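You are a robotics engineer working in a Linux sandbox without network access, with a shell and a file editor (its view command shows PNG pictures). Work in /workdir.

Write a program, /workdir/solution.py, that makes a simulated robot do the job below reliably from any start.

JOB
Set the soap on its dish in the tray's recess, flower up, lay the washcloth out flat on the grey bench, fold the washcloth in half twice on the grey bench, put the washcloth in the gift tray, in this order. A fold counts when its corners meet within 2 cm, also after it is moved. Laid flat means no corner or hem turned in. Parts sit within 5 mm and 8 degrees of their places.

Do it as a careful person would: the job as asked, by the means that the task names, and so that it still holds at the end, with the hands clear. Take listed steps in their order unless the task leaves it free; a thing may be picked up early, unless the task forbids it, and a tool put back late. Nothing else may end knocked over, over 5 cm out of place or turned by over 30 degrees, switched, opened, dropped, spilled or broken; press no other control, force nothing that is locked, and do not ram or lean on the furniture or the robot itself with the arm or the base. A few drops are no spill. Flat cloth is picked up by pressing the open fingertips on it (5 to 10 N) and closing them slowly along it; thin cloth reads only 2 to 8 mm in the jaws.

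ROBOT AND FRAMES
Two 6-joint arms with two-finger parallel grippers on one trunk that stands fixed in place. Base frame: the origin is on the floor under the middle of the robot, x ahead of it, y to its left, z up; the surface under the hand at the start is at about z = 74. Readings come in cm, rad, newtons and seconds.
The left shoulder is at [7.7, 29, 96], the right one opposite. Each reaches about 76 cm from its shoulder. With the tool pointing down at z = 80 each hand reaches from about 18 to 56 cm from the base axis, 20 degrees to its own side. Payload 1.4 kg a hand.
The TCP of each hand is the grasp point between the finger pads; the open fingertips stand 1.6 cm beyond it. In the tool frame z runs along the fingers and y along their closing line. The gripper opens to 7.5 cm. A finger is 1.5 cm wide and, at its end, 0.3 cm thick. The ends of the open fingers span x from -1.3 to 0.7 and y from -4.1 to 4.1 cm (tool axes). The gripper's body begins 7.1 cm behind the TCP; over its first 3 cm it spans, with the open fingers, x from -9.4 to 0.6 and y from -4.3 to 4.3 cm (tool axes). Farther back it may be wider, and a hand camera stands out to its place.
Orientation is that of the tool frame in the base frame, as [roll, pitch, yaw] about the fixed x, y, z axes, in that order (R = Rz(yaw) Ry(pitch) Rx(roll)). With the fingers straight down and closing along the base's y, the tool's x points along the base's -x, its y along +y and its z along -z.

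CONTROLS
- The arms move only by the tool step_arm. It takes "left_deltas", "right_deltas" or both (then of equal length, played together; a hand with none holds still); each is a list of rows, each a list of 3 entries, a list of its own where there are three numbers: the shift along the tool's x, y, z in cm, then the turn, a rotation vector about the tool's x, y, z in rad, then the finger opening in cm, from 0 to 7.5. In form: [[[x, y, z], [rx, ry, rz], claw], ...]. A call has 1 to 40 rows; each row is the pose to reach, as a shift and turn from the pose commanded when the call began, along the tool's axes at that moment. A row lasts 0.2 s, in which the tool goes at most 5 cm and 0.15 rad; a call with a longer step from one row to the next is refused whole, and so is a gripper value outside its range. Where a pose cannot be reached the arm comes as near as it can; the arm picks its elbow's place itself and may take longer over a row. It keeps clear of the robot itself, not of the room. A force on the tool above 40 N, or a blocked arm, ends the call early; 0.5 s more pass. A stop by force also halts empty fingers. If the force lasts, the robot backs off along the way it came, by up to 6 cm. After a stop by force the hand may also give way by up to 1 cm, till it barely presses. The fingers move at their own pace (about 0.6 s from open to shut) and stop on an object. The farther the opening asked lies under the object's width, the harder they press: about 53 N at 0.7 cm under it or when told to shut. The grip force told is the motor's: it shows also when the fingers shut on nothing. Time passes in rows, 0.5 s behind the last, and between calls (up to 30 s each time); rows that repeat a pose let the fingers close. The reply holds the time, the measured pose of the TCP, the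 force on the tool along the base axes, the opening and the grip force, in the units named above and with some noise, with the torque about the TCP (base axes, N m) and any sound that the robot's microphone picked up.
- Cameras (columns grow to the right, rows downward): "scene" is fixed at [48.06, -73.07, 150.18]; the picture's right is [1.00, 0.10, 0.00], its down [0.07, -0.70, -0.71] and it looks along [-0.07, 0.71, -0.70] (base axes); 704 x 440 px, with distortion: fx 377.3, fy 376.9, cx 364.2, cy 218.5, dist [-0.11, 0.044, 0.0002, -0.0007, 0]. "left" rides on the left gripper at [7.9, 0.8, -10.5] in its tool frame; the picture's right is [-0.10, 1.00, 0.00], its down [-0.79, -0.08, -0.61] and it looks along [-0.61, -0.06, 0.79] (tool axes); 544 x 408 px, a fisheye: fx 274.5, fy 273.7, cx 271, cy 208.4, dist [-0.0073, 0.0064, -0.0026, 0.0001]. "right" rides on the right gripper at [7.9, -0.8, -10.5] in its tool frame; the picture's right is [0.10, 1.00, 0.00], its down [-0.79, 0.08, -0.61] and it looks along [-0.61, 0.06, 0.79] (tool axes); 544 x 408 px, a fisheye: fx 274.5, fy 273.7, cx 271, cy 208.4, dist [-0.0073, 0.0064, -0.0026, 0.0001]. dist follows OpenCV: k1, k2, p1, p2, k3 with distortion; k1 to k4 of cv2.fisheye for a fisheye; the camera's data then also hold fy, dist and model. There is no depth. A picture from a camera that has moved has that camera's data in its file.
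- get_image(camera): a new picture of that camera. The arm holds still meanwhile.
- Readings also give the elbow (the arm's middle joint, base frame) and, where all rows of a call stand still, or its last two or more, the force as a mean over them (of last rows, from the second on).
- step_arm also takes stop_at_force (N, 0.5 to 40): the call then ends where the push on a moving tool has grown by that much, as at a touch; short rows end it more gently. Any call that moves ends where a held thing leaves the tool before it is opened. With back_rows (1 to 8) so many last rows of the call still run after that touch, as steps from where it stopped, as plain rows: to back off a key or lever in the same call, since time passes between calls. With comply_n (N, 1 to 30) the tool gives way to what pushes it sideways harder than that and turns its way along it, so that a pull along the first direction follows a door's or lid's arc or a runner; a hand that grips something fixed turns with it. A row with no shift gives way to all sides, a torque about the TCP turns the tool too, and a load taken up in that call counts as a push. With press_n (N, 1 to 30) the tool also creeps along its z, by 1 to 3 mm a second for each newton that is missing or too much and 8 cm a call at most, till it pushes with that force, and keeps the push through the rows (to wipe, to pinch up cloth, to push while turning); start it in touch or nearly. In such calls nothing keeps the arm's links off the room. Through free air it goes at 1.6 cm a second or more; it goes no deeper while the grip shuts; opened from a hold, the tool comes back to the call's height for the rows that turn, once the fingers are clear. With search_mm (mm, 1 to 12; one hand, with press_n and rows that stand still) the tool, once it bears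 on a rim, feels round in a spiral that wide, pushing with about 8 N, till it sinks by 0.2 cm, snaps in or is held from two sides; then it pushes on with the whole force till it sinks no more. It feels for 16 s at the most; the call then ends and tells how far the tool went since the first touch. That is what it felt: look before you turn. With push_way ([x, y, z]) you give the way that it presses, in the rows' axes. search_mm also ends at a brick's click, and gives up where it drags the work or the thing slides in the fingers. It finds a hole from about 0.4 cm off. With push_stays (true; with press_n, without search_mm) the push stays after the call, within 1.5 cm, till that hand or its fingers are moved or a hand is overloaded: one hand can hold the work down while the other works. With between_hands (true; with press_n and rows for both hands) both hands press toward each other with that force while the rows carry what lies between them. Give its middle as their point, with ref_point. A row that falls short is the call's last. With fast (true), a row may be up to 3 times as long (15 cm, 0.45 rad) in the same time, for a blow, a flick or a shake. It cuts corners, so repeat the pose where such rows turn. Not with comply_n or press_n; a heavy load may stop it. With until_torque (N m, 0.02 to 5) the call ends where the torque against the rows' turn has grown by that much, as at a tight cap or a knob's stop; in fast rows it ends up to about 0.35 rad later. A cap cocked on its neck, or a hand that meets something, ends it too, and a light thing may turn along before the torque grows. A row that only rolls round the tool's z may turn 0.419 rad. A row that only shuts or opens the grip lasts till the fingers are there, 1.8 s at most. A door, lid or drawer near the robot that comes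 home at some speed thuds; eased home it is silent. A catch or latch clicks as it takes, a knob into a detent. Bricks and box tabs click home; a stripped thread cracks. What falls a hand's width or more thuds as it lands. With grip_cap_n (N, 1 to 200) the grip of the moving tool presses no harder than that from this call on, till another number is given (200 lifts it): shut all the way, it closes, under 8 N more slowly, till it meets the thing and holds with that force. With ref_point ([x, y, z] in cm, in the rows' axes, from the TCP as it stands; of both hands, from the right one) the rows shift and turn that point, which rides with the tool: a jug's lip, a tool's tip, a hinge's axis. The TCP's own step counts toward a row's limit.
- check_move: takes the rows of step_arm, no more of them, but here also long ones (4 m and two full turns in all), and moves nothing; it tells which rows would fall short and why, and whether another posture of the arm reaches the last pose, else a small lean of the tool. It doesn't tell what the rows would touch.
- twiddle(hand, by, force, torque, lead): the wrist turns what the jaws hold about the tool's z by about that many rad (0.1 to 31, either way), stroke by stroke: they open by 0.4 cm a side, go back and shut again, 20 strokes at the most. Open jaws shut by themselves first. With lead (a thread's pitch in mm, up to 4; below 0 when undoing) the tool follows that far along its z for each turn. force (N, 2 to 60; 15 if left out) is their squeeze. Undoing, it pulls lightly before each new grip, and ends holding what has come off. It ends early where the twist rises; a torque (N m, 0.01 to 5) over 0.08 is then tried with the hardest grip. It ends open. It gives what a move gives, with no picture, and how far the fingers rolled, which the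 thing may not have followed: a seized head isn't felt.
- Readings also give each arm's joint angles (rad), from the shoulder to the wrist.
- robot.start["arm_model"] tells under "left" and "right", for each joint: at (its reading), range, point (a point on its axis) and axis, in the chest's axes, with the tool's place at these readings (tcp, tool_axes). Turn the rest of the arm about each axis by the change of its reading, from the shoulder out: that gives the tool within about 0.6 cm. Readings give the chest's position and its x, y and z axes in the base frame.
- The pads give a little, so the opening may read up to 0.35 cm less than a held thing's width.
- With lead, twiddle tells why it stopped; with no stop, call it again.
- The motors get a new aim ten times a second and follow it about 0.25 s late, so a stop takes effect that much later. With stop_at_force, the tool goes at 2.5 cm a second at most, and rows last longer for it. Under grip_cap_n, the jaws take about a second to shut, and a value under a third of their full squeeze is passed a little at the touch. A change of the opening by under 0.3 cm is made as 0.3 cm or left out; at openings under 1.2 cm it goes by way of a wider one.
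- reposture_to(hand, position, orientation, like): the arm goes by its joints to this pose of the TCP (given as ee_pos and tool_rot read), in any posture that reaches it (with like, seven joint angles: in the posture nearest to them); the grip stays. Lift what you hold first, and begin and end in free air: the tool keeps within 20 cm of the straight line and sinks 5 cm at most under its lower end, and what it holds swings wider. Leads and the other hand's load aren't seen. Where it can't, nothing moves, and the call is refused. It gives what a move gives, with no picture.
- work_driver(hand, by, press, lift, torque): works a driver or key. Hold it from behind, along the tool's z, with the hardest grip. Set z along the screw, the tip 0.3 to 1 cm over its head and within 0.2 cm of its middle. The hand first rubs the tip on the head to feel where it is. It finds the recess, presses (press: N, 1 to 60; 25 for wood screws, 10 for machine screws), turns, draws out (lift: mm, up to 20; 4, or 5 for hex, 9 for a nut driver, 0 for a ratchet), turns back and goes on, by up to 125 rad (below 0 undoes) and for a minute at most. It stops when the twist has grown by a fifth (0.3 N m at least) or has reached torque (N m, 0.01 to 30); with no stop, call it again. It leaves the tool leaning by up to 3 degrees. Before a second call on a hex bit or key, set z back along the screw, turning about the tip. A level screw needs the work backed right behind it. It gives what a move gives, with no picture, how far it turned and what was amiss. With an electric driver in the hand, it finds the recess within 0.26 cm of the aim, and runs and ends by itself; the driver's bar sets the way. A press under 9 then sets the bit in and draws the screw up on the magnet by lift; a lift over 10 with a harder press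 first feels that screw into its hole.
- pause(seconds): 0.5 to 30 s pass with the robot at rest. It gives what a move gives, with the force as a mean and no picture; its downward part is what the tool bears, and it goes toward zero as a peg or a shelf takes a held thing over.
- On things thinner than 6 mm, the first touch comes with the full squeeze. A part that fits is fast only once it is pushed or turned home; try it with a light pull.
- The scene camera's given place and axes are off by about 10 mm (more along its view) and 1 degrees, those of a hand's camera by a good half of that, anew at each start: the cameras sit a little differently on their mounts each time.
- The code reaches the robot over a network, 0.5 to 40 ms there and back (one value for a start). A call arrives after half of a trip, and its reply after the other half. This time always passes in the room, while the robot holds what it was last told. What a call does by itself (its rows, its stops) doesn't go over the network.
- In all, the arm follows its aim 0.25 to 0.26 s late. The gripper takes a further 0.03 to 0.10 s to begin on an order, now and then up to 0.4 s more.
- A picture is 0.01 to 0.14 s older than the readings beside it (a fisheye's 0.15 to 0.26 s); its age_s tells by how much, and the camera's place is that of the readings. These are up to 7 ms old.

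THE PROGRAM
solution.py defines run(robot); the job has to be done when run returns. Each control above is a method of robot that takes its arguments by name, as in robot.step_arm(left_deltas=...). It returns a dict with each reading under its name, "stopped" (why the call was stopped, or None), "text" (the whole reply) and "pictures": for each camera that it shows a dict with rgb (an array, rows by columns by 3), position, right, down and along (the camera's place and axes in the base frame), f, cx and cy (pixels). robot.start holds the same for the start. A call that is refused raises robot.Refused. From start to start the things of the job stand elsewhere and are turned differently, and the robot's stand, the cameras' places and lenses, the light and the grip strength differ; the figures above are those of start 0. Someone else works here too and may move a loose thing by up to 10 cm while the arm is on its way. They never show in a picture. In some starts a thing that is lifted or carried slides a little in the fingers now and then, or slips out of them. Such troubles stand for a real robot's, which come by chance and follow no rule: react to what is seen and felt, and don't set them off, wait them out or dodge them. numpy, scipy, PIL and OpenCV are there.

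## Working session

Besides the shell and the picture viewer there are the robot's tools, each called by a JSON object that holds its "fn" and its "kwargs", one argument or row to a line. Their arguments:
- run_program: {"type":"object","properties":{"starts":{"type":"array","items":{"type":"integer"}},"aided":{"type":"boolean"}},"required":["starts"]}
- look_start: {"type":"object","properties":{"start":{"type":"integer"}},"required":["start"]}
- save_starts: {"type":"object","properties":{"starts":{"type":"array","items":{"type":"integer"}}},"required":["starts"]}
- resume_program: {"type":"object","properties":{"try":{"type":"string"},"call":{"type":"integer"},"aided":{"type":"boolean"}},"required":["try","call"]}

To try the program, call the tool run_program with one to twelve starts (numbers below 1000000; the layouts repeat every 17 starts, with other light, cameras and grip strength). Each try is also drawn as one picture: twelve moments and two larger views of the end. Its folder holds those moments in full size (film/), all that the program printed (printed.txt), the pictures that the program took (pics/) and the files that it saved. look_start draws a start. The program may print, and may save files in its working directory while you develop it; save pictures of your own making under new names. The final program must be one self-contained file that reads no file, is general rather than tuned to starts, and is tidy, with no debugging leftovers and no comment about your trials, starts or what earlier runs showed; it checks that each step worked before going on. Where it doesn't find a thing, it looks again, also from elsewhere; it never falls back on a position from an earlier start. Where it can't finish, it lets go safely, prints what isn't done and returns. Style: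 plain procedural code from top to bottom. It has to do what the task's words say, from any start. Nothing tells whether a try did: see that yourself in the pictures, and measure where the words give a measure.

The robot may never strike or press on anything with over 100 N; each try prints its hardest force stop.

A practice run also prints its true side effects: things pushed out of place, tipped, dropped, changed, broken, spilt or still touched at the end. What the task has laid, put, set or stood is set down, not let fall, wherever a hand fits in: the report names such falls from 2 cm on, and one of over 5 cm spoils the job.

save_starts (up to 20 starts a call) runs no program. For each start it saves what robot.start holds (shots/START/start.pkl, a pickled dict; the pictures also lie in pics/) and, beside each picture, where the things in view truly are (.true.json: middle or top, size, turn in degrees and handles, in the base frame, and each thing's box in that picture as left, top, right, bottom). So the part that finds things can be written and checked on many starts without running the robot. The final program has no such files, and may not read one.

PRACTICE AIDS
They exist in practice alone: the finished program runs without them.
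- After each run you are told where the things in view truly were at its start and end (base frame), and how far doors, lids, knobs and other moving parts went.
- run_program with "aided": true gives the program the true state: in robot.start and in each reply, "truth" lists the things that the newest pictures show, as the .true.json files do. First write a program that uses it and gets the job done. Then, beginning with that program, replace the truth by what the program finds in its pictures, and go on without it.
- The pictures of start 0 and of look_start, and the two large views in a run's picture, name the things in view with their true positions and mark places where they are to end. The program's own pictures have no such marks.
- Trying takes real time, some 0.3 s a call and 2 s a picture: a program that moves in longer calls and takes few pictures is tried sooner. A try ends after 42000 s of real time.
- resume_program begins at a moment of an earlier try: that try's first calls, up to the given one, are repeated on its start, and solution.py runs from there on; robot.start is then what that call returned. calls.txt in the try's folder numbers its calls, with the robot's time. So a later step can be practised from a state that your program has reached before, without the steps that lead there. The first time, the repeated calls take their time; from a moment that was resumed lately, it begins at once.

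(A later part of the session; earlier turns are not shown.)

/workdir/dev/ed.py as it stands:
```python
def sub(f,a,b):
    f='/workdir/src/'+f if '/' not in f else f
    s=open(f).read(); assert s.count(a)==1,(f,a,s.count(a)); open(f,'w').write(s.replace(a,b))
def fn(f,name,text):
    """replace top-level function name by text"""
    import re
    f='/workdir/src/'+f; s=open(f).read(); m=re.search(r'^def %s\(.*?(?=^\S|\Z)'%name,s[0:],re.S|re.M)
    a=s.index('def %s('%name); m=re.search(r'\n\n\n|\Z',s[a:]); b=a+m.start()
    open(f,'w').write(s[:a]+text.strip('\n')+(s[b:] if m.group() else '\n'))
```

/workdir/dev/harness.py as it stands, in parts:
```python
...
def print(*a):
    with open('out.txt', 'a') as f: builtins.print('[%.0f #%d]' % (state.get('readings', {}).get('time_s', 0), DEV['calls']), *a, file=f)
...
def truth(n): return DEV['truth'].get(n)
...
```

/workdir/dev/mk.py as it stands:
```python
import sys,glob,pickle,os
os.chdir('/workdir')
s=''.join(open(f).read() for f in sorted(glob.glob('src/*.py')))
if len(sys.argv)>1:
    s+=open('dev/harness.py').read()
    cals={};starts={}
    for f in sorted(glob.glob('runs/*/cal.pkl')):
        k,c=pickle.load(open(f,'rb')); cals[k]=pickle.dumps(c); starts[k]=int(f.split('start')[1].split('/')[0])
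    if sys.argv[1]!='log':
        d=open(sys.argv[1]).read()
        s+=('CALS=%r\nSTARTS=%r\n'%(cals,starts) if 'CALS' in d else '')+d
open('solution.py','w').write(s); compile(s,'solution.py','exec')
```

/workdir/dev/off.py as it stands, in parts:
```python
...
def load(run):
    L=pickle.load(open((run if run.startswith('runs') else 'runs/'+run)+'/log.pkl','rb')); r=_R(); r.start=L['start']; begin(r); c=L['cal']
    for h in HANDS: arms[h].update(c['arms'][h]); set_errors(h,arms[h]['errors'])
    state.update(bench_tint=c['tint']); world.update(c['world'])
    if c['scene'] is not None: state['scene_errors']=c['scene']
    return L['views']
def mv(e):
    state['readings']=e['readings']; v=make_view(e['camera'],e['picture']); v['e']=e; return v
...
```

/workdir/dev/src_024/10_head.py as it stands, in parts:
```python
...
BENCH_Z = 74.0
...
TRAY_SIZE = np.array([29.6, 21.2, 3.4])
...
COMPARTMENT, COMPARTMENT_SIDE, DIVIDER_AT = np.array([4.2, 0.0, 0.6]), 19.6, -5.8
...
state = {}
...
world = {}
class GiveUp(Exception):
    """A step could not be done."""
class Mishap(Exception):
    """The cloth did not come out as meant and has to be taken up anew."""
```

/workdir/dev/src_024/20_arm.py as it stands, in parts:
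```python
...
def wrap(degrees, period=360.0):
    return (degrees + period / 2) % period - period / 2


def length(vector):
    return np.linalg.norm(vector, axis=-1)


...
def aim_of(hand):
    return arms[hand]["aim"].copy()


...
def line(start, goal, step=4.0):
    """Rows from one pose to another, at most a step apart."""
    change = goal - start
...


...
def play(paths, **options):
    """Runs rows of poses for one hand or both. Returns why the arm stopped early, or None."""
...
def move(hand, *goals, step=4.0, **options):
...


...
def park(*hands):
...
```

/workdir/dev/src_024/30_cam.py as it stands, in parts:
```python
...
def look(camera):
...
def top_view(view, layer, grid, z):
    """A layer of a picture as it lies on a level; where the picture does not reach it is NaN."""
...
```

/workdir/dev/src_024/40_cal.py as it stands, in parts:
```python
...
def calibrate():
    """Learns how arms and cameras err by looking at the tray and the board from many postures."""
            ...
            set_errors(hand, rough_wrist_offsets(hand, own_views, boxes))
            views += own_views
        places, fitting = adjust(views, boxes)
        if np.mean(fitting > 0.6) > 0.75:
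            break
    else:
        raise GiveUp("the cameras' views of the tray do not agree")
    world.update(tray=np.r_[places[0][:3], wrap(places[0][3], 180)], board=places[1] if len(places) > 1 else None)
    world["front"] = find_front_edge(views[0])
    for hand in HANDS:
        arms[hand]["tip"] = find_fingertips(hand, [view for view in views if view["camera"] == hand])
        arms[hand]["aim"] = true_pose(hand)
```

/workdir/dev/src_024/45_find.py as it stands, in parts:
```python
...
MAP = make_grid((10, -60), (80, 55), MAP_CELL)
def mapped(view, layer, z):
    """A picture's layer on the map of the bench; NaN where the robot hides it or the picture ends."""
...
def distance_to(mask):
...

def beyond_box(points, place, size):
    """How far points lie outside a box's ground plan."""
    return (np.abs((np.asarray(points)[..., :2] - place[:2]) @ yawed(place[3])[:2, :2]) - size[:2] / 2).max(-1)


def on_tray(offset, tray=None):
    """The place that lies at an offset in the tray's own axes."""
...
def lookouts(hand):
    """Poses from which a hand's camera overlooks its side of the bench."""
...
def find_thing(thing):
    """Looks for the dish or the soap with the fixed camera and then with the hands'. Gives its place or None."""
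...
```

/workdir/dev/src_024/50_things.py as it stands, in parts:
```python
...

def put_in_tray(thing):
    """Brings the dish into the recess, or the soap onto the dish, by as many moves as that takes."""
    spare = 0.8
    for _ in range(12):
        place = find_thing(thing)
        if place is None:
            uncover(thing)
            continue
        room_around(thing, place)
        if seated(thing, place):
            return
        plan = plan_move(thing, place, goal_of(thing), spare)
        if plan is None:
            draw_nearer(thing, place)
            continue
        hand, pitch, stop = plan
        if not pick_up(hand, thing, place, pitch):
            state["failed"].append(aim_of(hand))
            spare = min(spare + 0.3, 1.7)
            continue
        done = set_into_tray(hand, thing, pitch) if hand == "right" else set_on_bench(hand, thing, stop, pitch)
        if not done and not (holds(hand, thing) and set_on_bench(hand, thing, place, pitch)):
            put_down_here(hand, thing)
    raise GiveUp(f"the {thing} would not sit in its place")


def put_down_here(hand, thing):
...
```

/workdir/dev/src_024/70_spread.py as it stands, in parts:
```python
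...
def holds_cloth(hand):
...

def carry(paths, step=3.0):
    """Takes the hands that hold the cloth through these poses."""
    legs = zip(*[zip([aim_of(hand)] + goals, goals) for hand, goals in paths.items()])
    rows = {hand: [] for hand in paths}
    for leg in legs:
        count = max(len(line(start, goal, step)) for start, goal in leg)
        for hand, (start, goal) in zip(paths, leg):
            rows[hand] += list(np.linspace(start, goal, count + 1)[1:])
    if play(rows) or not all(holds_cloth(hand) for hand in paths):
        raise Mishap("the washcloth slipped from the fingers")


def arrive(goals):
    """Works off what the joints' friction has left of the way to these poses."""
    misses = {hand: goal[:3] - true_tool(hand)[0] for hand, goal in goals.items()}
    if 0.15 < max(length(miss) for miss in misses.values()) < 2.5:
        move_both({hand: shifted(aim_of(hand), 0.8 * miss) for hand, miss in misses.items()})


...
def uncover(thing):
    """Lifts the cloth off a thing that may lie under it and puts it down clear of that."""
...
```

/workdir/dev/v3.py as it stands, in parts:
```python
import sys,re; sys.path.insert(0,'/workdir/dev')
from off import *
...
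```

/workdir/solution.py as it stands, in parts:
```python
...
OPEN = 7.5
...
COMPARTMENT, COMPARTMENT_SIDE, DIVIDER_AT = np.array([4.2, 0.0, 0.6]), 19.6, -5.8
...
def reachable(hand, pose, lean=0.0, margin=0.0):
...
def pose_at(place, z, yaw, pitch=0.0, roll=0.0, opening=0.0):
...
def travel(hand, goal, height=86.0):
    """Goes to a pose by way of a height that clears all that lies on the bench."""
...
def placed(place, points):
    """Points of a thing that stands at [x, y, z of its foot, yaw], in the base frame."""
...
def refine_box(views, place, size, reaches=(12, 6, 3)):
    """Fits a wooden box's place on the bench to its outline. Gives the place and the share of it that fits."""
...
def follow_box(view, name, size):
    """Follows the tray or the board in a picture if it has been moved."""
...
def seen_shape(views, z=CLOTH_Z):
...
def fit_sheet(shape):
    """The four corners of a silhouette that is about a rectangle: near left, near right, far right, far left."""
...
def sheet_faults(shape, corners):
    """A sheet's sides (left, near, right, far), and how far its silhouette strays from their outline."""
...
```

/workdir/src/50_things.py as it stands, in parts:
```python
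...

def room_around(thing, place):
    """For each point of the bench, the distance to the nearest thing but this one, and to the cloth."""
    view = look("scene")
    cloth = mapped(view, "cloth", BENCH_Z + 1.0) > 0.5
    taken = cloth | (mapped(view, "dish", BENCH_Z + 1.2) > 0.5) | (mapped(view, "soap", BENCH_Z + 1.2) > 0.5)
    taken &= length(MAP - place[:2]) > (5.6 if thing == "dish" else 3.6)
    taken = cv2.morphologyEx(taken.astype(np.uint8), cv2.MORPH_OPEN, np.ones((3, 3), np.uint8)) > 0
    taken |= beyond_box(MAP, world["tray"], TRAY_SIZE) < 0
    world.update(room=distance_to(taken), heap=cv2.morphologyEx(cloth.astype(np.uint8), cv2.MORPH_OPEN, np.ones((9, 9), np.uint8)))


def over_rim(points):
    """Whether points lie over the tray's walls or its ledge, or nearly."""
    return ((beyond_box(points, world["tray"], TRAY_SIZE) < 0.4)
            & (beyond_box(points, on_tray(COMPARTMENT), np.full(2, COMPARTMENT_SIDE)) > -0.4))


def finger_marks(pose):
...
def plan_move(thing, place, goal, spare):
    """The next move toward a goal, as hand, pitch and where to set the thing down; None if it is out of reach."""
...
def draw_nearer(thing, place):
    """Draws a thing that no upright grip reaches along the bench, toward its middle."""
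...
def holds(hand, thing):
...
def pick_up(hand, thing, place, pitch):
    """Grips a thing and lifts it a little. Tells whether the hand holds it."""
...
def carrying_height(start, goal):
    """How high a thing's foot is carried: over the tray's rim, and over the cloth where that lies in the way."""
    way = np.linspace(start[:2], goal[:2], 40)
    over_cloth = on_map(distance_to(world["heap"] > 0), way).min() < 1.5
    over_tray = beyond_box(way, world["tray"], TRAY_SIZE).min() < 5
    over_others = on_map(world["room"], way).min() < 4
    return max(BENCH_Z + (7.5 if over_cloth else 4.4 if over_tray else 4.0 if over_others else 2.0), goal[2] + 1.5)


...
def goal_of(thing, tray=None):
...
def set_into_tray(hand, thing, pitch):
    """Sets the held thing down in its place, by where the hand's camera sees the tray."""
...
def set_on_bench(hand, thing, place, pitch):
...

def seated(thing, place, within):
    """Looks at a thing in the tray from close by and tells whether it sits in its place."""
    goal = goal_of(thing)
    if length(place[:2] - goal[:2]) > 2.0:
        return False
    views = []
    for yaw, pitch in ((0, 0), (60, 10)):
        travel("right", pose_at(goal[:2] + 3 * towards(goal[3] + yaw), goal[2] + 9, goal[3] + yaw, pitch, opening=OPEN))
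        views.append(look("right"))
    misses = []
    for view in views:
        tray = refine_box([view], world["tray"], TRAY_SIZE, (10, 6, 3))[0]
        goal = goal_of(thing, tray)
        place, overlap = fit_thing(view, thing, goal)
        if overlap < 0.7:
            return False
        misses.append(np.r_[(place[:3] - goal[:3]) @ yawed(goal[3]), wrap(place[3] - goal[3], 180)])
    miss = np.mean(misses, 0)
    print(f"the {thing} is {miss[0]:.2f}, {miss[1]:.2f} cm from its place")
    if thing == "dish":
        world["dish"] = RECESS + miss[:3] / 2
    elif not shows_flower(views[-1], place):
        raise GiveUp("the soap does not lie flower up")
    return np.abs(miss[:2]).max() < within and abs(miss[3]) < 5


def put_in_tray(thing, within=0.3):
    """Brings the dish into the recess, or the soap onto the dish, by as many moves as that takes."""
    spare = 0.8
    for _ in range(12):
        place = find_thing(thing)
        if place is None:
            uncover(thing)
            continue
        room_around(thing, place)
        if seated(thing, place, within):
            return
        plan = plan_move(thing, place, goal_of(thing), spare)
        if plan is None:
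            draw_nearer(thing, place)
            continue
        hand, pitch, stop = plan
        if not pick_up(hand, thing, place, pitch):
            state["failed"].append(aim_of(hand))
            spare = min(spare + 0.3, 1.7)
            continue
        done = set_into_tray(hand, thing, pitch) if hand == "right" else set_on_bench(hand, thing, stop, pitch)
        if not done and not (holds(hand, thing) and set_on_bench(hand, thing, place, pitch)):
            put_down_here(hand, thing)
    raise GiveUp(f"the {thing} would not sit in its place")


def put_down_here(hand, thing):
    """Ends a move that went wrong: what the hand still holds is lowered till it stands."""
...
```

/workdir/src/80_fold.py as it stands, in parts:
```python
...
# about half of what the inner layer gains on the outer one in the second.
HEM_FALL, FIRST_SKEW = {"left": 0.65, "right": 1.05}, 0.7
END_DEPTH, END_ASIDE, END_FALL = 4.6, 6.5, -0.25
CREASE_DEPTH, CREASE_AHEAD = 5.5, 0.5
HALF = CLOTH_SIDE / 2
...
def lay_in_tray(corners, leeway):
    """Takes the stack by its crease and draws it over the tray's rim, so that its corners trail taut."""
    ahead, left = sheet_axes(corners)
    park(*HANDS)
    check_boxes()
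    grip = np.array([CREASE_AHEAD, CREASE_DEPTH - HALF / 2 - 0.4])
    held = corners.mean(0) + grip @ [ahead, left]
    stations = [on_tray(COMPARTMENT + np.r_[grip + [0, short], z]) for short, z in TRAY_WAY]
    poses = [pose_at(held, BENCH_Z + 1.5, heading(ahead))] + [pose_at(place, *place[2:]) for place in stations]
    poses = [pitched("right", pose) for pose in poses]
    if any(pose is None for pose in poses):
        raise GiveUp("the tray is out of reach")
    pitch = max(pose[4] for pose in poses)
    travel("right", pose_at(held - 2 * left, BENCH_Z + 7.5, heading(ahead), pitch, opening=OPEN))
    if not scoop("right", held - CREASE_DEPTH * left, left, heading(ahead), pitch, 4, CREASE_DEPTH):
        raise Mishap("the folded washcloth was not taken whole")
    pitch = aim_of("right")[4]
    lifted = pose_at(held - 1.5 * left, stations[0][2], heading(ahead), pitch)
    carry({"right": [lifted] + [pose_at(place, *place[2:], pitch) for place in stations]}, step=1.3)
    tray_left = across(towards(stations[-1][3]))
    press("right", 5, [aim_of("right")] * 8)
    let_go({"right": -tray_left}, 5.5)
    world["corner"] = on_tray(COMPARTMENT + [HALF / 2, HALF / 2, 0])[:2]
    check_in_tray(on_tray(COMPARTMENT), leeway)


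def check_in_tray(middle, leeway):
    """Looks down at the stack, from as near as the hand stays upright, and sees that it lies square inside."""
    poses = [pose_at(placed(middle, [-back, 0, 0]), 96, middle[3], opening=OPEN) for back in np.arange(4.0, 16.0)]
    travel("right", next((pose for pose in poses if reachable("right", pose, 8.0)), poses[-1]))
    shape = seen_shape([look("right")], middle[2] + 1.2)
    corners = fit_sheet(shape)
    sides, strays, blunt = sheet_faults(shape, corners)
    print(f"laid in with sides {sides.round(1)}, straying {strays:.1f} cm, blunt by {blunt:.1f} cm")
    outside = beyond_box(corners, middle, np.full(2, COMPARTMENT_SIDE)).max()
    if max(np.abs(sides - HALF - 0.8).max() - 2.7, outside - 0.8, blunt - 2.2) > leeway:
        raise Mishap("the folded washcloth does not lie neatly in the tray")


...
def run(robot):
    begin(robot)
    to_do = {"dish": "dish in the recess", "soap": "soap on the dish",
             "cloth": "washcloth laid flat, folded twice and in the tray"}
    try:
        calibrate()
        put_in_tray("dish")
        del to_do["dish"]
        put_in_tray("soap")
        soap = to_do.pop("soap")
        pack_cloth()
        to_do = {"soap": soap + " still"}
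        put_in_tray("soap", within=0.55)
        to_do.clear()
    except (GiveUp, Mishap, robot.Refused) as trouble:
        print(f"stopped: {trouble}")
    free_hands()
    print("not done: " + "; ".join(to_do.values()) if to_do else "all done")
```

```bash
cd /workdir; cp -r src dev/src_025; cat > /tmp/e.py <<'E'
import sys; sys.path.insert(0,'/workdir/dev')
from ed import *
fn('45_find.py','find_front_edge','''
def find_front_edge(views):
    bare = sum(np.nan_to_num(top_view(view, view["bench"], MAP, BENCH_Z)).mean(1) for view in views)
    rise = gaussian_filter1d(bare, 3, order=1)
    return MAP[np.argmax(rise * (MAP[:, 0, 0] < world["tray"][0] - 12)), 0, 0]
''')
sub('40_cal.py','find_front_edge(views[0])','find_front_edge(views)')
fn('50_things.py','room_around','''
def room_around(thing, place):
    """For each point of the bench, the distance to the nearest thing but this one, and to the cloth."""
    views = [look("scene")]
    move("left", lookouts("left")[0])
    views.append(look("left"))
    park("left")

    def seen(layer, height):
        return np.fmax(*(mapped(view, layer, BENCH_Z + height) for view in views)) > 0.5

    cloth = seen("cloth", 1.0) & ~seen("bench", 1.0)
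    taken = cloth | (seen("dish", 1.2) | seen("soap", 1.2)) & ~seen("bench", 1.2)
    taken &= length(MAP - place[:2]) > (5.6 if thing == "dish" else 3.6)
    taken = without_specks(taken, 3) | (beyond_box(MAP, world["tray"], TRAY_SIZE) < 0)
    world.update(room=distance_to(taken), heap=without_specks(cloth, 9))
''')
sub('45_find.py','''def beyond_box(''','''def without_specks(mask, size):
    return cv2.morphologyEx(mask.astype(np.uint8), cv2.MORPH_OPEN, np.ones((size, size), np.uint8)) > 0


def beyond_box(''')
sub('50_things.py','distance_to(world["heap"] > 0)','distance_to(world["heap"])')
sub('50_things.py','''def seated(thing, place, within):
    """Looks at a thing in the tray from close by and tells whether it sits in its place."""
    goal = goal_of(thing)
    if length(place[:2] - goal[:2]) > 2.0:
        return False
''','''def seated(thing, within=0.3):
    """Looks at a thing's place in the tray from close by and tells whether it sits there."""
    goal = goal_of(thing)
''')
fn('50_things.py','put_in_tray','''
def put_in_tray(thing):
    """Brings the dish into the recess, or the soap onto the dish, by as many moves as that takes."""
    spare = 0.8
    for _ in range(12):
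        place = find_thing(thing)
        if place is None:
            uncover(thing)
            continue
        room_around(thing, place)
        plan = plan_move(thing, place, goal_of(thing), spare)
        if plan is None:
            draw_nearer(thing, place)
            continue
        hand, pitch, stop = plan
        if not pick_up(hand, thing, place, pitch):
            state["failed"].append(aim_of(hand))
            spare = min(spare + 0.3, 1.7)
            continue
        done = set_into_tray(hand, thing, pitch) if hand == "right" else set_on_bench(hand, thing, stop, pitch)
        if not done and not (holds(hand, thing) and set_on_bench(hand, thing, place, pitch)):
            put_down_here(hand, thing)
        if done and hand == "right" and seated(thing):
            return
    raise GiveUp(f"the {thing} would not sit in its place")
''')
sub('80_fold.py','''        put_in_tray("soap", within=0.55)
''','''        if not seated("soap", within=0.55):
            put_in_tray("soap")
            to_do = {"cloth": "washcloth still in the tray"}
            check_in_tray(on_tray(COMPARTMENT), 1.0)
''')
sub('80_fold.py','{"left": 0.65, "right": 1.05}','{"left": 0.85, "right": 1.35}')
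sub('80_fold.py','4.6, 6.5, -0.25','4.6, 6.5, -0.5')
sub('80_fold.py','blunt - 2.2) > leeway','blunt - 2.8) > leeway')
fn('70_spread.py','carry','''
def carry(paths, step=3.0):
    """Takes the hands that hold the cloth through these poses; a second time if an arm fell short."""
    for _ in range(2):
        rows = {hand: [] for hand in paths}
        for leg in zip(*[zip([aim_of(hand)] + goals, goals) for hand, goals in paths.items()]):
            count = max(len(line(start, goal, step)) for start, goal in leg)
            for hand, (start, goal) in zip(paths, leg):
                rows[hand] += list(np.linspace(start, goal, count + 1)[1:])
        stop = play(rows)
        if not all(holds_cloth(hand) for hand in paths):
            raise Mishap("the washcloth slipped from the fingers")
        if stop is None:
            return
        if "out of reach" not in stop:
            break
    raise Mishap(f"a move with the washcloth ended early: {stop}")
''')
E
python3 /tmp/e.py; grep -n "heap" src/*.py; cat > dev/d9.py <<'E'
def exp(robot):
    calibrate()
    t = truth('wooden gift tray'); print('CAL tray', (world['tray'][:2] - t['centre'][:2]).round(2), round(wrap(world['tray'][3] - t['yaw'], 180), 1), 'front', world['front'], 'scene', state['scene_errors'][:3], np.degrees(state['scene_errors'][3:]))
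    put_in_tray('dish'); put_in_tray('soap')
_adjust = adjust
def adjust(views, boxes):
    r = _adjust(views, boxes); print('ADJUST', [(b[0] - p).round(1).tolist() for b, p in zip(boxes, r[0])], (100 * r[1]).round().astype(int)); return r
E
python3 dev/mk.py dev/d9.py
```

```text
src/50_things.py:23:    world.update(room=distance_to(taken), heap=without_specks(cloth, 9))
src/50_things.py:211:    over_cloth = on_map(distance_to(world["heap"]), way).min() < 1.5
```

{"fn": "run_program", "kwargs": {
  "starts": [215,224,225,230,218,211,240,203,229,206,216,105],
  "aided": true
}}

```text
start 215: the program ran to its end; ended at 237 s after 177 calls; force stops 0; side effects: none; picture: runs/028_start215/film.png
truly, at the start (base frame, cm): wooden gift tray middle [47.2, -40.0, 75.7], turned -173.0 degrees; soap dish middle [44.2, 22.0, 76.1], turned -21.0 degrees; round soap middle [58.6, 6.1, 75.2], turned -20.0 degrees; washcloth middle [42.7, -14.8, 76.4], its own corners [[45.6, -8.9, 74.3], [36.8, -14.0, 74.3], [39.0, -30.1, 74.3], [48.7, -8.6, 74.3]], 31% lying open; grey bench top [63.5, -13.5, 74.0], turned -90.0 degrees; gift tray top [51.4, -39.5, 74.6], turned -173.0 degrees; dish board middle [42.4, 17.3, 74.4], turned -111.0 degrees
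truly, at the end (base frame, cm): wooden gift tray middle [47.2, -40.0, 75.7], turned -173.0 degrees; soap dish middle [37.1, -41.2, 78.0], turned -172.0 degrees; round soap middle [37.0, -41.2, 79.9], turned -44.0 degrees; washcloth middle [42.7, -14.8, 76.4], its own corners [[45.6, -8.9, 74.3], [36.8, -14.0, 74.3], [39.0, -30.1, 74.3], [48.7, -8.6, 74.3]], 31% lying open; grey bench top [63.5, -13.5, 74.0], turned -90.0 degrees; gift tray top [51.4, -39.5, 74.6], turned -173.0 degrees; dish board middle [42.4, 17.3, 74.4], turned -111.0 degrees

start 224: the program ran to its end; ended at 226 s after 165 calls; force stops 0; side effects: none; picture: runs/028_start224/film.png
truly, at the start (base frame, cm): wooden gift tray middle [47.2, -32.5, 75.7], turned 165.0 degrees; soap dish middle [45.6, 32.5, 76.1], turned -3.0 degrees; round soap middle [30.7, 21.0, 75.2], turned -85.0 degrees; washcloth middle [42.7, -4.6, 76.4], its own corners [[45.6, 1.1, 74.3], [36.8, -4.0, 74.3], [39.1, -19.0, 75.8], [48.8, 1.7, 74.3]], 31% lying open; grey bench top [63.5, -3.5, 74.0], turned -90.0 degrees; gift tray top [51.2, -33.5, 74.6], turned 165.0 degrees; dish board middle [45.3, 27.6, 74.4], turned -93.0 degrees
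truly, at the end (base frame, cm): wooden gift tray middle [47.2, -32.5, 75.7], turned 165.0 degrees; soap dish middle [37.4, -29.8, 78.0], turned -15.0 degrees; round soap middle [37.3, -29.7, 79.9], turned -77.0 degrees; washcloth middle [42.7, -4.6, 76.4], its own corners [[45.6, 1.1, 74.3], [36.8, -4.0, 74.3], [39.1, -19.0, 75.8], [48.8, 1.7, 74.3]], 31% lying open; grey bench top [63.5, -3.5, 74.0], turned -90.0 degrees; gift tray top [51.2, -33.6, 74.6], turned 165.0 degrees; dish board middle [45.3, 27.6, 74.4], turned -93.0 degrees

start 225: the program ran to its end; ended at 314 s after 229 calls; force stops 0; side effects: none; picture: runs/028_start225/film.png
truly, at the start (base frame, cm): wooden gift tray middle [47.8, -22.1, 75.7], turned 168.0 degrees; soap dish middle [34.8, 17.0, 75.2], turned 14.0 degrees; round soap middle [57.7, 13.0, 75.2], turned -32.0 degrees; washcloth middle [47.7, 5.2, 76.4], its own corners [[50.6, 11.1, 74.3], [41.8, 6.0, 74.3], [44.1, -10.1, 74.3], [53.6, 11.4, 74.3]], 31% lying open; grey bench top [68.5, 6.5, 74.0], turned -90.0 degrees; gift tray top [51.9, -23.0, 74.6], turned 168.0 degrees; dish board middle [49.6, 40.5, 74.4], turned -87.0 degrees
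truly, at the end (base frame, cm): wooden gift tray middle [47.8, -22.1, 75.7], turned 168.0 degrees; soap dish middle [37.9, -19.7, 78.0], turned 167.0 degrees; round soap middle [37.7, -19.8, 79.9], turned -25.0 degrees; washcloth middle [47.7, 5.2, 76.4], its own corners [[50.6, 11.1, 74.3], [41.8, 6.0, 74.3], [44.1, -10.1, 74.3], [53.6, 11.4, 74.3]], 31% lying open; grey bench top [68.5, 6.5, 74.0], turned -90.0 degrees; gift tray top [51.9, -23.0, 74.6], turned 168.0 degrees; dish board middle [49.6, 40.5, 74.4], turned -87.0 degrees

start 230: the program ran to its end; ended at 243 s after 182 calls; force stops 0; side effects: none; picture: runs/028_start230/film.png
truly, at the start (base frame, cm): wooden gift tray middle [42.6, -36.1, 75.7], turned 179.0 degrees; soap dish middle [43.1, 32.7, 76.1], turned 10.0 degrees; round soap middle [27.8, 26.9, 75.2], turned 105.0 degrees; washcloth middle [42.6, -4.8, 76.5], its own corners [[45.6, 1.1, 74.3], [36.8, -4.0, 74.3], [39.0, -20.2, 74.3], [48.5, 1.4, 74.3]], 31% lying open; grey bench top [63.5, -3.5, 74.0], turned -90.0 degrees; gift tray top [46.8, -36.1, 74.6], turned 179.0 degrees; dish board middle [44.0, 27.7, 74.4], turned -80.0 degrees
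truly, at the end (base frame, cm): wooden gift tray middle [42.6, -36.1, 75.7], turned 179.0 degrees; soap dish middle [32.4, -35.9, 78.0], turned 179.0 degrees; round soap middle [32.4, -35.9, 79.9], turned 114.0 degrees; washcloth middle [42.6, -4.8, 76.5], its own corners [[45.6, 1.1, 74.3], [36.8, -4.0, 74.3], [39.0, -20.2, 74.3], [48.5, 1.4, 74.3]], 31% lying open; grey bench top [63.5, -3.5, 74.0], turned -90.0 degrees; gift tray top [46.8, -36.2, 74.6], turned 179.0 degrees; dish board middle [44.0, 27.7, 74.4], turned -80.0 degrees

start 218: the program ran to its end; ended at 257 s after 186 calls; force stops 0; side effects: none; picture: runs/028_start218/film.png
truly, at the start (base frame, cm): wooden gift tray middle [50.7, -36.1, 75.7], turned -172.0 degrees; soap dish middle [63.9, 6.8, 75.2], turned -166.0 degrees; round soap middle [34.2, -3.4, 75.2], turned -62.0 degrees; washcloth middle [47.6, -9.8, 76.5], its own corners [[50.6, -3.9, 74.3], [41.8, -9.0, 74.3], [44.0, -25.2, 74.3], [53.5, -3.6, 74.3]], 31% lying open; grey bench top [68.5, -8.5, 74.0], turned -90.0 degrees; gift tray top [54.9, -35.5, 74.6], turned -172.0 degrees; dish board middle [47.6, 24.5, 74.4], turned -71.0 degrees
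truly, at the end (base frame, cm): wooden gift tray middle [50.7, -36.1, 75.7], turned -172.0 degrees; soap dish middle [40.6, -37.2, 78.0], turned -172.0 degrees; round soap middle [40.6, -37.4, 79.9], turned -68.0 degrees; washcloth middle [47.6, -9.8, 76.5], its own corners [[50.6, -3.9, 74.3], [41.8, -9.0, 74.3], [44.0, -25.2, 74.3], [53.5, -3.6, 74.3]], 31% lying open; grey bench top [68.5, -8.5, 74.0], turned -90.0 degrees; gift tray top [54.9, -35.5, 74.6], turned -172.0 degrees; dish board middle [47.6, 24.5, 74.4], turned -71.0 degrees

start 211: the program ran to its end; ended at 232 s after 167 calls; force stops 0; side effects: none; picture: runs/028_start211/film.png
truly, at the start (base frame, cm): wooden gift tray middle [42.2, -22.2, 75.7], turned 174.0 degrees; soap dish middle [26.8, 30.1, 75.2], turned 0.0 degrees; round soap middle [47.6, 16.7, 75.2], turned -77.0 degrees; washcloth middle [37.6, 5.2, 76.5], its own corners [[40.6, 11.1, 74.3], [31.8, 6.0, 74.3], [34.0, -10.2, 74.3], [43.5, 11.4, 74.3]], 31% lying open; grey bench top [58.5, 6.5, 74.0], turned -90.0 degrees; gift tray top [46.4, -22.6, 74.6], turned 174.0 degrees; dish board middle [40.7, 37.0, 74.4], turned -77.0 degrees
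truly, at the end (base frame, cm): wooden gift tray middle [42.2, -22.2, 75.7], turned 174.0 degrees; soap dish middle [32.2, -21.2, 78.0], turned -6.0 degrees; round soap middle [32.0, -21.1, 79.9], turned -77.0 degrees; washcloth middle [37.6, 5.2, 76.4], its own corners [[40.6, 11.1, 74.3], [31.6, 5.5, 74.3], [34.0, -10.2, 74.3], [43.5, 11.4, 74.3]], 31% lying open; grey bench top [58.5, 6.5, 74.0], turned -90.0 degrees; gift tray top [46.4, -22.6, 74.6], turned 174.0 degrees; dish board middle [40.7, 37.0, 74.4], turned -77.0 degrees

start 240: the program ran to its end; ended at 263 s after 195 calls; force stops 0; side effects: none; picture: runs/028_start240/film.png
truly, at the start (base frame, cm): wooden gift tray middle [38.8, -30.9, 75.7], turned -178.0 degrees; soap dish middle [24.8, 25.7, 75.2], turned 171.0 degrees; round soap middle [33.9, 10.5, 75.2], turned 24.0 degrees; washcloth middle [37.7, -4.8, 76.4], its own corners [[40.6, 1.1, 74.3], [31.8, -4.0, 74.3], [34.0, -20.1, 74.3], [43.7, 1.4, 74.3]], 31% lying open; grey bench top [58.5, -3.5, 74.0], turned -90.0 degrees; gift tray top [43.0, -30.7, 74.6], turned -178.0 degrees; dish board middle [37.6, 27.9, 74.4], turned -90.0 degrees
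truly, at the end (base frame, cm): wooden gift tray middle [38.9, -30.7, 75.7], turned -179.0 degrees; soap dish middle [28.7, -30.8, 78.0], turned -179.0 degrees; round soap middle [28.7, -31.0, 79.9], turned 24.0 degrees; washcloth middle [37.7, -4.8, 76.4], its own corners [[40.6, 1.1, 74.3], [31.8, -4.0, 74.3], [34.0, -19.9, 74.3], [43.7, 1.4, 74.3]], 31% lying open; grey bench top [58.5, -3.5, 74.0], turned -90.0 degrees; gift tray top [43.1, -30.6, 74.6], turned -179.0 degrees; dish board middle [37.6, 27.9, 74.4], turned -90.0 degrees

start 203: the program ran to its end; ended at 229 s after 167 calls; force stops 0; side effects: none; picture: runs/028_start203/film.png
truly, at the start (base frame, cm): wooden gift tray middle [49.0, -26.7, 75.7], turned -179.0 degrees; soap dish middle [28.9, 25.5, 75.2], turned 97.0 degrees; round soap middle [37.6, 16.2, 75.2], turned 106.0 degrees; washcloth middle [42.6, 0.2, 76.5], its own corners [[45.6, 6.1, 74.3], [36.8, 1.0, 74.3], [39.0, -15.2, 74.3], [48.5, 6.4, 74.3]], 31% lying open; grey bench top [63.5, 1.5, 74.0], turned -90.0 degrees; gift tray top [53.2, -26.6, 74.6], turned -179.0 degrees; dish board middle [44.6, 32.7, 74.4], turned -100.0 degrees
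truly, at the end (base frame, cm): wooden gift tray middle [49.1, -26.6, 75.7], turned -179.0 degrees; soap dish middle [38.9, -26.7, 78.0], turned 0.0 degrees; round soap middle [38.8, -26.8, 79.9], turned 109.0 degrees; washcloth middle [42.6, 0.2, 76.5], its own corners [[45.6, 6.1, 74.3], [36.8, 1.0, 74.3], [39.0, -15.2, 74.3], [48.5, 6.4, 74.3]], 31% lying open; grey bench top [63.5, 1.5, 74.0], turned -90.0 degrees; gift tray top [53.3, -26.5, 74.6], turned -179.0 degrees; dish board middle [44.6, 32.7, 74.4], turned -100.0 degrees

start 229: the program ran to its end; ended at 272 s after 182 calls; force stops 0; side effects: none; picture: runs/028_start229/film.png
truly, at the start (base frame, cm): wooden gift tray middle [53.7, -40.6, 75.7], turned -158.0 degrees; soap dish middle [63.4, -11.6, 75.2], turned -41.0 degrees; round soap middle [36.4, 17.1, 75.2], turned 96.0 degrees; washcloth middle [47.6, -14.8, 76.5], its own corners [[50.6, -9.0, 74.3], [41.8, -14.0, 74.3], [44.0, -30.2, 74.3], [53.5, -8.6, 74.3]], 31% lying open; grey bench top [68.5, -13.5, 74.0], turned -90.0 degrees; gift tray top [57.6, -39.1, 74.6], turned -158.0 degrees; dish board middle [50.9, 17.8, 74.4], turned -72.0 degrees
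truly, at the end (base frame, cm): wooden gift tray middle [53.6, -40.6, 75.7], turned -158.0 degrees; soap dish middle [44.0, -44.3, 78.0], turned -158.0 degrees; round soap middle [43.9, -44.3, 79.9], turned 94.0 degrees; washcloth middle [42.4, -12.4, 76.4], its own corners [[44.0, -6.0, 74.3], [36.5, -12.8, 74.3], [44.2, -28.6, 74.3], [48.2, -4.1, 74.3]], 32% lying open; grey bench top [68.5, -13.5, 74.0], turned -90.0 degrees; gift tray top [57.5, -39.0, 74.6], turned -158.0 degrees; dish board middle [50.9, 17.8, 74.4], turned -72.0 degrees

start 206: the program ran to its end; ended at 225 s after 161 calls; force stops 0; side effects: none; picture: runs/028_start206/film.png
truly, at the start (base frame, cm): wooden gift tray middle [38.8, -30.9, 75.7], turned -178.0 degrees; soap dish middle [24.8, 25.7, 75.2], turned 171.0 degrees; round soap middle [33.9, 10.5, 75.2], turned 24.0 degrees; washcloth middle [37.7, -4.8, 76.4], its own corners [[40.6, 1.1, 74.3], [31.8, -4.0, 74.3], [34.0, -20.1, 74.3], [43.7, 1.4, 74.3]], 31% lying open; grey bench top [58.5, -3.5, 74.0], turned -90.0 degrees; gift tray top [43.0, -30.7, 74.6], turned -178.0 degrees; dish board middle [37.6, 27.9, 74.4], turned -90.0 degrees
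truly, at the end (base frame, cm): wooden gift tray middle [38.8, -30.8, 75.7], turned -178.0 degrees; soap dish middle [28.7, -30.9, 78.0], turned 2.0 degrees; round soap middle [28.5, -30.9, 79.9], turned 42.0 degrees; washcloth middle [37.7, -4.7, 76.4], its own corners [[40.6, 1.1, 74.3], [31.8, -4.0, 74.3], [34.0, -20.1, 74.3], [43.7, 1.4, 74.3]], 31% lying open; grey bench top [58.5, -3.5, 74.0], turned -90.0 degrees; gift tray top [43.0, -30.7, 74.6], turned -178.0 degrees; dish board middle [37.6, 27.9, 74.4], turned -90.0 degrees

start 216: the program ran to its end; ended at 271 s after 191 calls; force stops 0; side effects: none; picture: runs/028_start216/film.png
truly, at the start (base frame, cm): wooden gift tray middle [52.8, -29.3, 75.7], turned 175.0 degrees; soap dish middle [41.0, 24.6, 75.2], turned 29.0 degrees; round soap middle [55.2, -9.3, 75.2], turned -111.0 degrees; washcloth middle [52.5, 0.2, 76.4], its own corners [[55.6, 6.0, 74.3], [46.8, 1.0, 74.3], [48.8, -15.3, 74.3], [61.9, 6.5, 74.4]], 32% lying open; grey bench top [73.5, 1.5, 74.0], turned -90.0 degrees; gift tray top [57.0, -29.7, 74.6], turned 175.0 degrees; dish board middle [55.6, 36.2, 74.4], turned -78.0 degrees
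truly, at the end (base frame, cm): wooden gift tray middle [52.8, -29.3, 75.7], turned 175.0 degrees; soap dish middle [42.6, -28.2, 78.0], turned -5.0 degrees; round soap middle [42.6, -28.3, 79.9], turned -120.0 degrees; washcloth middle [47.9, 11.1, 75.9], its own corners [[43.3, 14.5, 74.3], [51.2, 9.7, 74.3], [39.6, -0.4, 74.9], [59.4, 9.5, 74.3]], 27% lying open; grey bench top [73.5, 1.5, 74.0], turned -90.0 degrees; gift tray top [57.0, -29.6, 74.6], turned 175.0 degrees; dish board middle [55.6, 36.2, 74.4], turned -78.0 degrees

start 105: the program ran to its end; ended at 307 s after 240 calls; force stops 0; side effects: none; picture: runs/028_start105/film.png
truly, at the start (base frame, cm): wooden gift tray middle [47.2, -32.5, 75.7], turned 165.0 degrees; soap dish middle [45.6, 32.5, 76.1], turned -3.0 degrees; round soap middle [30.7, 21.0, 75.2], turned -85.0 degrees; washcloth middle [42.7, -4.6, 76.4], its own corners [[45.6, 1.1, 74.3], [36.8, -4.0, 74.3], [39.1, -19.0, 75.8], [48.8, 1.7, 74.3]], 31% lying open; grey bench top [63.5, -3.5, 74.0], turned -90.0 degrees; gift tray top [51.2, -33.5, 74.6], turned 165.0 degrees; dish board middle [45.3, 27.6, 74.4], turned -93.0 degrees
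truly, at the end (base frame, cm): wooden gift tray middle [46.7, -32.5, 75.7], turned 165.0 degrees; soap dish middle [36.9, -29.8, 78.0], turned -15.0 degrees; round soap middle [37.0, -29.9, 79.9], turned -76.0 degrees; washcloth middle [42.7, -4.7, 76.4], its own corners [[45.6, 1.1, 74.3], [36.9, -3.8, 74.3], [38.9, -19.2, 75.7], [48.8, 1.7, 74.3]], 31% lying open; grey bench top [63.5, -3.5, 74.0], turned -90.0 degrees; gift tray top [50.7, -33.6, 74.6], turned 165.0 degrees; dish board middle [45.3, 27.6, 74.4], turned -93.0 degrees
```

```bash
cd /workdir; for r in runs/028_start*; do echo $r; grep -E "ADJUST|CAL|TRUE|STOPPED|ODD|False|None|Trace|Error" $r/out.txt | cut -c1-210; done
```

```text
runs/028_start105
[79 #59] ADJUST [[0.4, -0.1, 0.0, -0.6], [1.5, 0.9, 0.0, 0.4]] [ 99  98 100  91 100  96  97  88  92  99 100  99  94  99 100 100  93 100  71]
[79 #59] CAL tray [-0.2 -0.4] -0.4 front 22.599999999999955 scene [-0.2  0.1  0.3] [-0.5 -0.2  0.6]
[137 #101] STOPPED set_into_tray stopped in row 9 (right hand): the held thing left the tool; the commanded pose is now the measured one {}
[194 #139] TRUE dish True [0.19, 0.07] 76.8 tilt 0
[268 #201] TRUE soap False [0.33, 0.32] 78.7 tilt 0
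[307 #240] TRUE soap True [0.31, 0.0] 78.7 tilt 0
runs/028_start203
[80 #59] ADJUST [[-0.5, -2.3, 0.0, 0.1], [-0.1, -1.9, 0.0, -0.2]] [100  92 100  75 100  89 100  92 100  87  99  98  88 100  97 100  98  89  86]
[80 #59] CAL tray [ 0.2 -0.3] 0.2 front 22.599999999999955 scene [-0.   0.8  0.7] [ 0.8 -0.1  0.1]
[157 #110] TRUE dish True [0.15, 0.08] 76.8 tilt 0
[229 #167] TRUE soap True [0.05, -0.02] 78.7 tilt 0
runs/028_start206
[82 #64] ADJUST [[-2.1, 0.1, 0.0, 1.9], [0.6, -0.5, 0.0, -1.7]] [ 99  99 100  89 100  86  96 100  75  96  97  98  96 100 100 100  98 100  73]
[82 #64] CAL tray [ 0.1 -0.2] -0.3 front 17.399999999999974 scene [-0.9 -0.2  0.7] [ 0.6  0.  -0.8]
[174 #121] TRUE dish True [0.25, 0.25] 76.8 tilt 0
[225 #161] TRUE soap True [0.05, 0.26] 78.7 tilt 0
runs/028_start211
[80 #59] ADJUST [[3.0, 1.5, 0.0, -0.0], [2.5, 0.4, 0.0, 0.1]] [100 100 100  95 100  98 100  98  93 100  87  99  91  98 100 100  96  82  73]
[80 #59] CAL tray [-0.  -0.1] -0.3 front 17.599999999999973 scene [-0.7 -0.   0.9] [-0.2  0.9 -0.3]
[164 #114] TRUE dish True [0.3, -0.05] 76.8 tilt 0
[232 #167] TRUE soap True [0.09, 0.03] 78.7 tilt 0
runs/028_start215
[76 #59] ADJUST [[-1.3, 5.2, 0.0, 2.4], [-2.9, 7.2, 0.0, 2.8]] [ 97  85 100  93 100  96  96  93 100 100 100 100  99 100  97  92 100  93  95]
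[76 #59] CAL tray [-0.2 -0.1] 0.2 front 22.399999999999956 scene [ 0.4  0.4 -0.7] [-0.5  0.7 -2. ]
[162 #117] TRUE dish True [0.18, 0.04] 76.8 tilt 0
[237 #177] TRUE soap True [0.08, 0.05] 78.7 tilt 0
runs/028_start216
[83 #59] ADJUST [[-1.3, -0.3, 0.0, 0.6], [-2.4, -0.9, 0.0, 0.7]] [100 100 100 100 100 100  94  99 100  98  93 100 100 100 100 100  97  97  90]
[83 #59] CAL tray [-0.2 -0.3] -0.2 front 32.59999999999992 scene [-0.3 -0.5 -0.6] [ 0.4 -0.1 -0.8]
[160 #112] TRUE dish True [0.09, 0.21] 76.8 tilt 0
[270 #191] TRUE soap True [0.1, 0.11] 78.7 tilt 0
runs/028_start218
[77 #59] ADJUST [[-2.2, 2.6, 0.0, 0.5], [-3.1, 2.9, 0.0, 0.2]] [100  98 100  98 100  99  98  99 100 100  97  95  94 100 100  75  86  96  99]
[77 #59] CAL tray [-0.6  0. ] -1.1 front 27.19999999999994 scene [ 0.6 -2.   1.4] [-0.6 -0.5 -0.7]
[89 #66] . plan_move dish None
[109 #76] . draw_nearer dish None
[195 #136] TRUE dish True [0.2, 0.32] 76.8 tilt 0
[215 #153] STOPPED set_into_tray stopped in row 7 (right hand): the held thing left the tool; the commanded pose is now the measured one {}
[258 #186] TRUE soap True [0.17, 0.12] 78.7 tilt 0
runs/028_start224
[79 #59] ADJUST [[0.8, 4.3, 0.0, -0.7], [1.3, 5.9, 0.0, -0.4]] [ 98  97 100  81 100  96  86  98  88  86 100  98  97 100  98 100  98  99  74]
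[79 #59] CAL tray [-0.1  0.4] -0.3 front 22.599999999999955 scene [-0.1 -1.7  0.3] [-1.2  0.1  0.5]
[160 #112] TRUE dish True [0.19, 0.07] 76.8 tilt 0
[226 #165] TRUE soap True [0.06, 0.14] 78.7 tilt 0
runs/028_start225
[82 #60] ADJUST [[-0.9, 3.6, 0.0, 1.1], [-2.3, 8.1, 0.0, 1.6]] [100 100 100  92  88  84  89 100  97 100 100  99 100 100  99  88  99 100  90]
[82 #60] CAL tray [-0.3  0. ] -1.1 front 27.399999999999938 scene [-0.   0.  -0.7] [-1.1  0.1 -1.2]
[142 #101] STOPPED set_into_tray stopped in row 8 (right hand): the held thing left the tool; the commanded pose is now the measured one {}
[169 #121] STOPPED set_into_tray stopped in row 5 (right hand): the held thing left the tool; the commanded pose is now the measured one {}
[196 #140] STOPPED set_into_tray stopped in row 14 (right hand): the held thing left the tool; the commanded pose is now the measured one {}
[245 #173] TRUE dish True [0.17, 0.29] 76.8 tilt 0
[314 #229] TRUE soap True [-0.01, 0.15] 78.7 tilt 0
runs/028_start229
[83 #59] ADJUST [[1.3, 0.0, 0.0, 1.4], [1.0, -0.7, 0.0, 1.2]] [ 87 100 100  82 100 100  77 100 100  99 100 100  89 100 100  99  83  94  99]
[83 #59] CAL tray [ 0.1 -0.4] 0.0 front 27.399999999999938 scene [0.4 0.5 1.2] [-0.   0.5 -1. ]
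[95 #65] . plan_move dish None
[116 #75] . draw_nearer dish None
[127 #83] . plan_move dish None
[149 #94] . draw_nearer dish None
[203 #128] TRUE dish True [0.06, 0.17] 76.8 tilt 0
[272 #182] TRUE soap True [-0.03, 0.2] 78.7 tilt 0
runs/028_start230
[78 #59] ADJUST [[1.7, 2.0, 0.0, -0.8], [2.4, 3.6, 0.0, -0.4]] [ 92 100 100  89 100 100  98  89 100 100  98 100  97 100 100  83  98  98  93]
[78 #59] CAL tray [ 0. -0.] 0.0 front 22.399999999999956 scene [-0.7 -0.2  0.1] [-0.6 -0.1  0.4]
[168 #121] TRUE dish True [0.25, 0.02] 76.8 tilt 0
[243 #182] TRUE soap True [0.15, 0.02] 78.7 tilt 0
runs/028_start240
[78 #59] ADJUST [[0.9, 0.6, 0.0, 1.0], [-0.1, 0.3, 0.0, 0.9]] [ 99 100 100  69 100  78 100  96  77 100  97  95  94 100 100 100 100  99  79]
[78 #59] CAL tray [-0.  -0.1] -0.5 front 17.399999999999974 scene [-0.3 -0.5  0.5] [ 0.2  0.2 -1. ]
[135 #98] STOPPED set_into_tray stopped in row 6 (right hand): the held thing left the tool; the commanded pose is now the measured one {}
[186 #130] TRUE dish True [0.15, 0.08] 76.8 tilt 0
[229 #163] TRUE soap False [0.55, -0.03] 78.7 tilt 0
[263 #195] TRUE soap True [0.15, -0.12] 78.7 tilt 0
```

```bash
cd /workdir
cat > /tmp/e.py <<'E'
import sys; sys.path.insert(0,'/workdir/dev')
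from ed import *
sub('80_fold.py','''    world["corner"] = on_tray(COMPARTMENT + [HALF / 2, HALF / 2, 0])[:2]
    check_in_tray(on_tray(COMPARTMENT), leeway)''','''    world["corner"] = on_tray(COMPARTMENT + [HALF / 2, HALF / 2, 0])[:2]
    check_in_tray(leeway)''')
sub('80_fold.py','check_in_tray(on_tray(COMPARTMENT), 1.0)','check_in_tray(leeway=1.0)')
fn('80_fold.py','check_in_tray','''
def check_in_tray(leeway):
    """Looks down at the stack, from as near as the hand stays upright, and sees that it lies square inside."""
    middle = on_tray(COMPARTMENT)
    poses = [pose_at(placed(middle, [-back, 0, 0]), 96, middle[3], opening=OPEN) for back in np.arange(4.0, 16.0)]
    travel("right", next((pose for pose in poses if reachable("right", pose, 8.0)), poses[-1]))
    view = look("right")
    follow_box(view, "tray", TRAY_SIZE)
    shape = seen_shape([view], middle[2] + 1.2)
    corners = fit_sheet(shape)
    sides, strays, blunt = sheet_faults(shape, corners)
    print(f"laid in with sides {sides.round(1)}, straying {strays:.1f} cm, blunt by {blunt:.1f} cm")
    outside = beyond_box(corners, on_tray(COMPARTMENT), np.full(2, COMPARTMENT_SIDE)).max()
    if max(np.abs(sides - HALF - 0.8).max() - 2.7, outside - 0.8, blunt - 2.8) > leeway:
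        raise Mishap("the folded washcloth does not lie neatly in the tray")
''')
E
python3 /tmp/e.py; python3 dev/mk.py; cat > dev/lint.py <<'E'
import ast,re,collections,builtins
s=open('/workdir/solution.py').read(); t=ast.parse(s)
loads=collections.Counter(n.id for n in ast.walk(t) if isinstance(n,ast.Name) and isinstance(n.ctx,ast.Load))
top=set()
for n in t.body:
    names=[n.name] if isinstance(n,(ast.FunctionDef,ast.ClassDef)) else [x.id for x in ast.walk(n) if isinstance(x,ast.Name) and isinstance(x.ctx,ast.Store)] if isinstance(n,ast.Assign) else [a.asname or a.name for a in n.names] if isinstance(n,(ast.Import,ast.ImportFrom)) else []
    for x in names:
        if x in top: print('dup',x)
        top.add(x)
        if not loads[x]: print('unused',x)
for f in t.body:
    if isinstance(f,ast.FunctionDef):
        st={x.id for x in ast.walk(f) if isinstance(x,ast.Name) and isinstance(x.ctx,ast.Store)}|{x.arg for x in ast.walk(f) if isinstance(x,ast.arg)}|{x.name for x in ast.walk(f) if isinstance(x,(ast.FunctionDef,ast.ExceptHandler)) and x is not f and x.name}
        ld={x.id for x in ast.walk(f) if isinstance(x,ast.Name) and isinstance(x.ctx,ast.Load)}
        if st-ld-{'_'}: print(f.name,'unused local',st-ld-{'_'})
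        if ld-st-top-set(dir(builtins)): print(f.name,'UNDEFINED',ld-st-top-set(dir(builtins)))
        if st&top: print(f.name,'shadows',st&top)
for i,l in enumerate(s.splitlines(),1):
    if len(l)>120: print(i,len(l),l)
print(len(s.splitlines()),'lines')
E
python3 dev/lint.py
cat > /tmp/a.py <<'E'
import sys; sys.path.insert(0,'/workdir/dev')
from off import *
for run in sorted(glob.glob('runs/025_start*')):
    V=load(run)
    for k,e in enumerate(V):
        if e['who'].endswith('check_in_tray'):
            world.update(e['world']); v=mv(e); t=world['tray'].copy(); sh=refine_box([v],t,TRAY_SIZE,(4,3))[1]; follow_box(v,'tray',TRAY_SIZE); print(run,round(sh,2),world['tray']-t)
E
python3 /tmp/a.py
```

```text
unused DISH_BASE
unused run
commands_for shadows {'bends'}
spot_thing unused local {'count'}
fit_sheet unused local {'middle'}
765 127                       for ahead, aside, z, yaw, pitch in ((-2, 8, 86, -10, 10), (-6, -4, 92, -50, 15), (-10, 6, 103, -15, 12))]
797 131     return map_coordinates(np.asarray(layer, np.float32), np.moveaxis((np.asarray(points)[..., :2] - MAP[0, 0]) / MAP_CELL, -1, 0),
1565 122     return {hand: [pose_at([x, middle + SIDE[hand] * width / 2], z, *turns[hand]) for x, z in stations] for hand in HANDS}
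1580 126     return [(points[i], inward[i] if 45 < angles[i] < 150 else unit(shape["middle"] - points[i])) for i in np.argsort(-merit)]
1587 125     return next((out + turn for turn in turns if pitched(hand, pose_at(place, BENCH_Z + 1.2, out + turn)) is not None), None)
1600 125             clear = beyond_box(tip - 1.5 * way, world["tray"], TRAY_SIZE) > 2 and (tip - 1.5 * way)[0] > world["front"] + 1.5
1840 126     if np.any(np.abs(sides - [HALF + 0.3, CLOTH_SIDE + 1.1] * 2) > np.array([1.1, 1.4] * 2) + leeway) or blunt > 1.7 + leeway:
1978 lines
runs/025_start102 0.89 [0. 0. 0. 0.]
runs/025_start103 0.7 [0. 0. 0. 0.]
runs/025_start106 0.68 [0. 0. 0. 0.]
runs/025_start107 0.68 [0. 0. 0. 0.]
runs/025_start108 0.86 [0. 0. 0. 0.]
runs/025_start110 0.93 [0. 0. 0. 0.]
runs/025_start114 0.74 [0. 0. 0. 0.]
runs/025_start115 0.66 [0. 0. 0. 0.]
runs/025_start116 0.7 [0. 0. 0. 0.]
runs/025_start116 0.68 [0. 0. 0. 0.]
runs/025_start117 0.65 [0. 0. 0. 0.]
runs/025_start118 0.7 [0. 0. 0. 0.]
```

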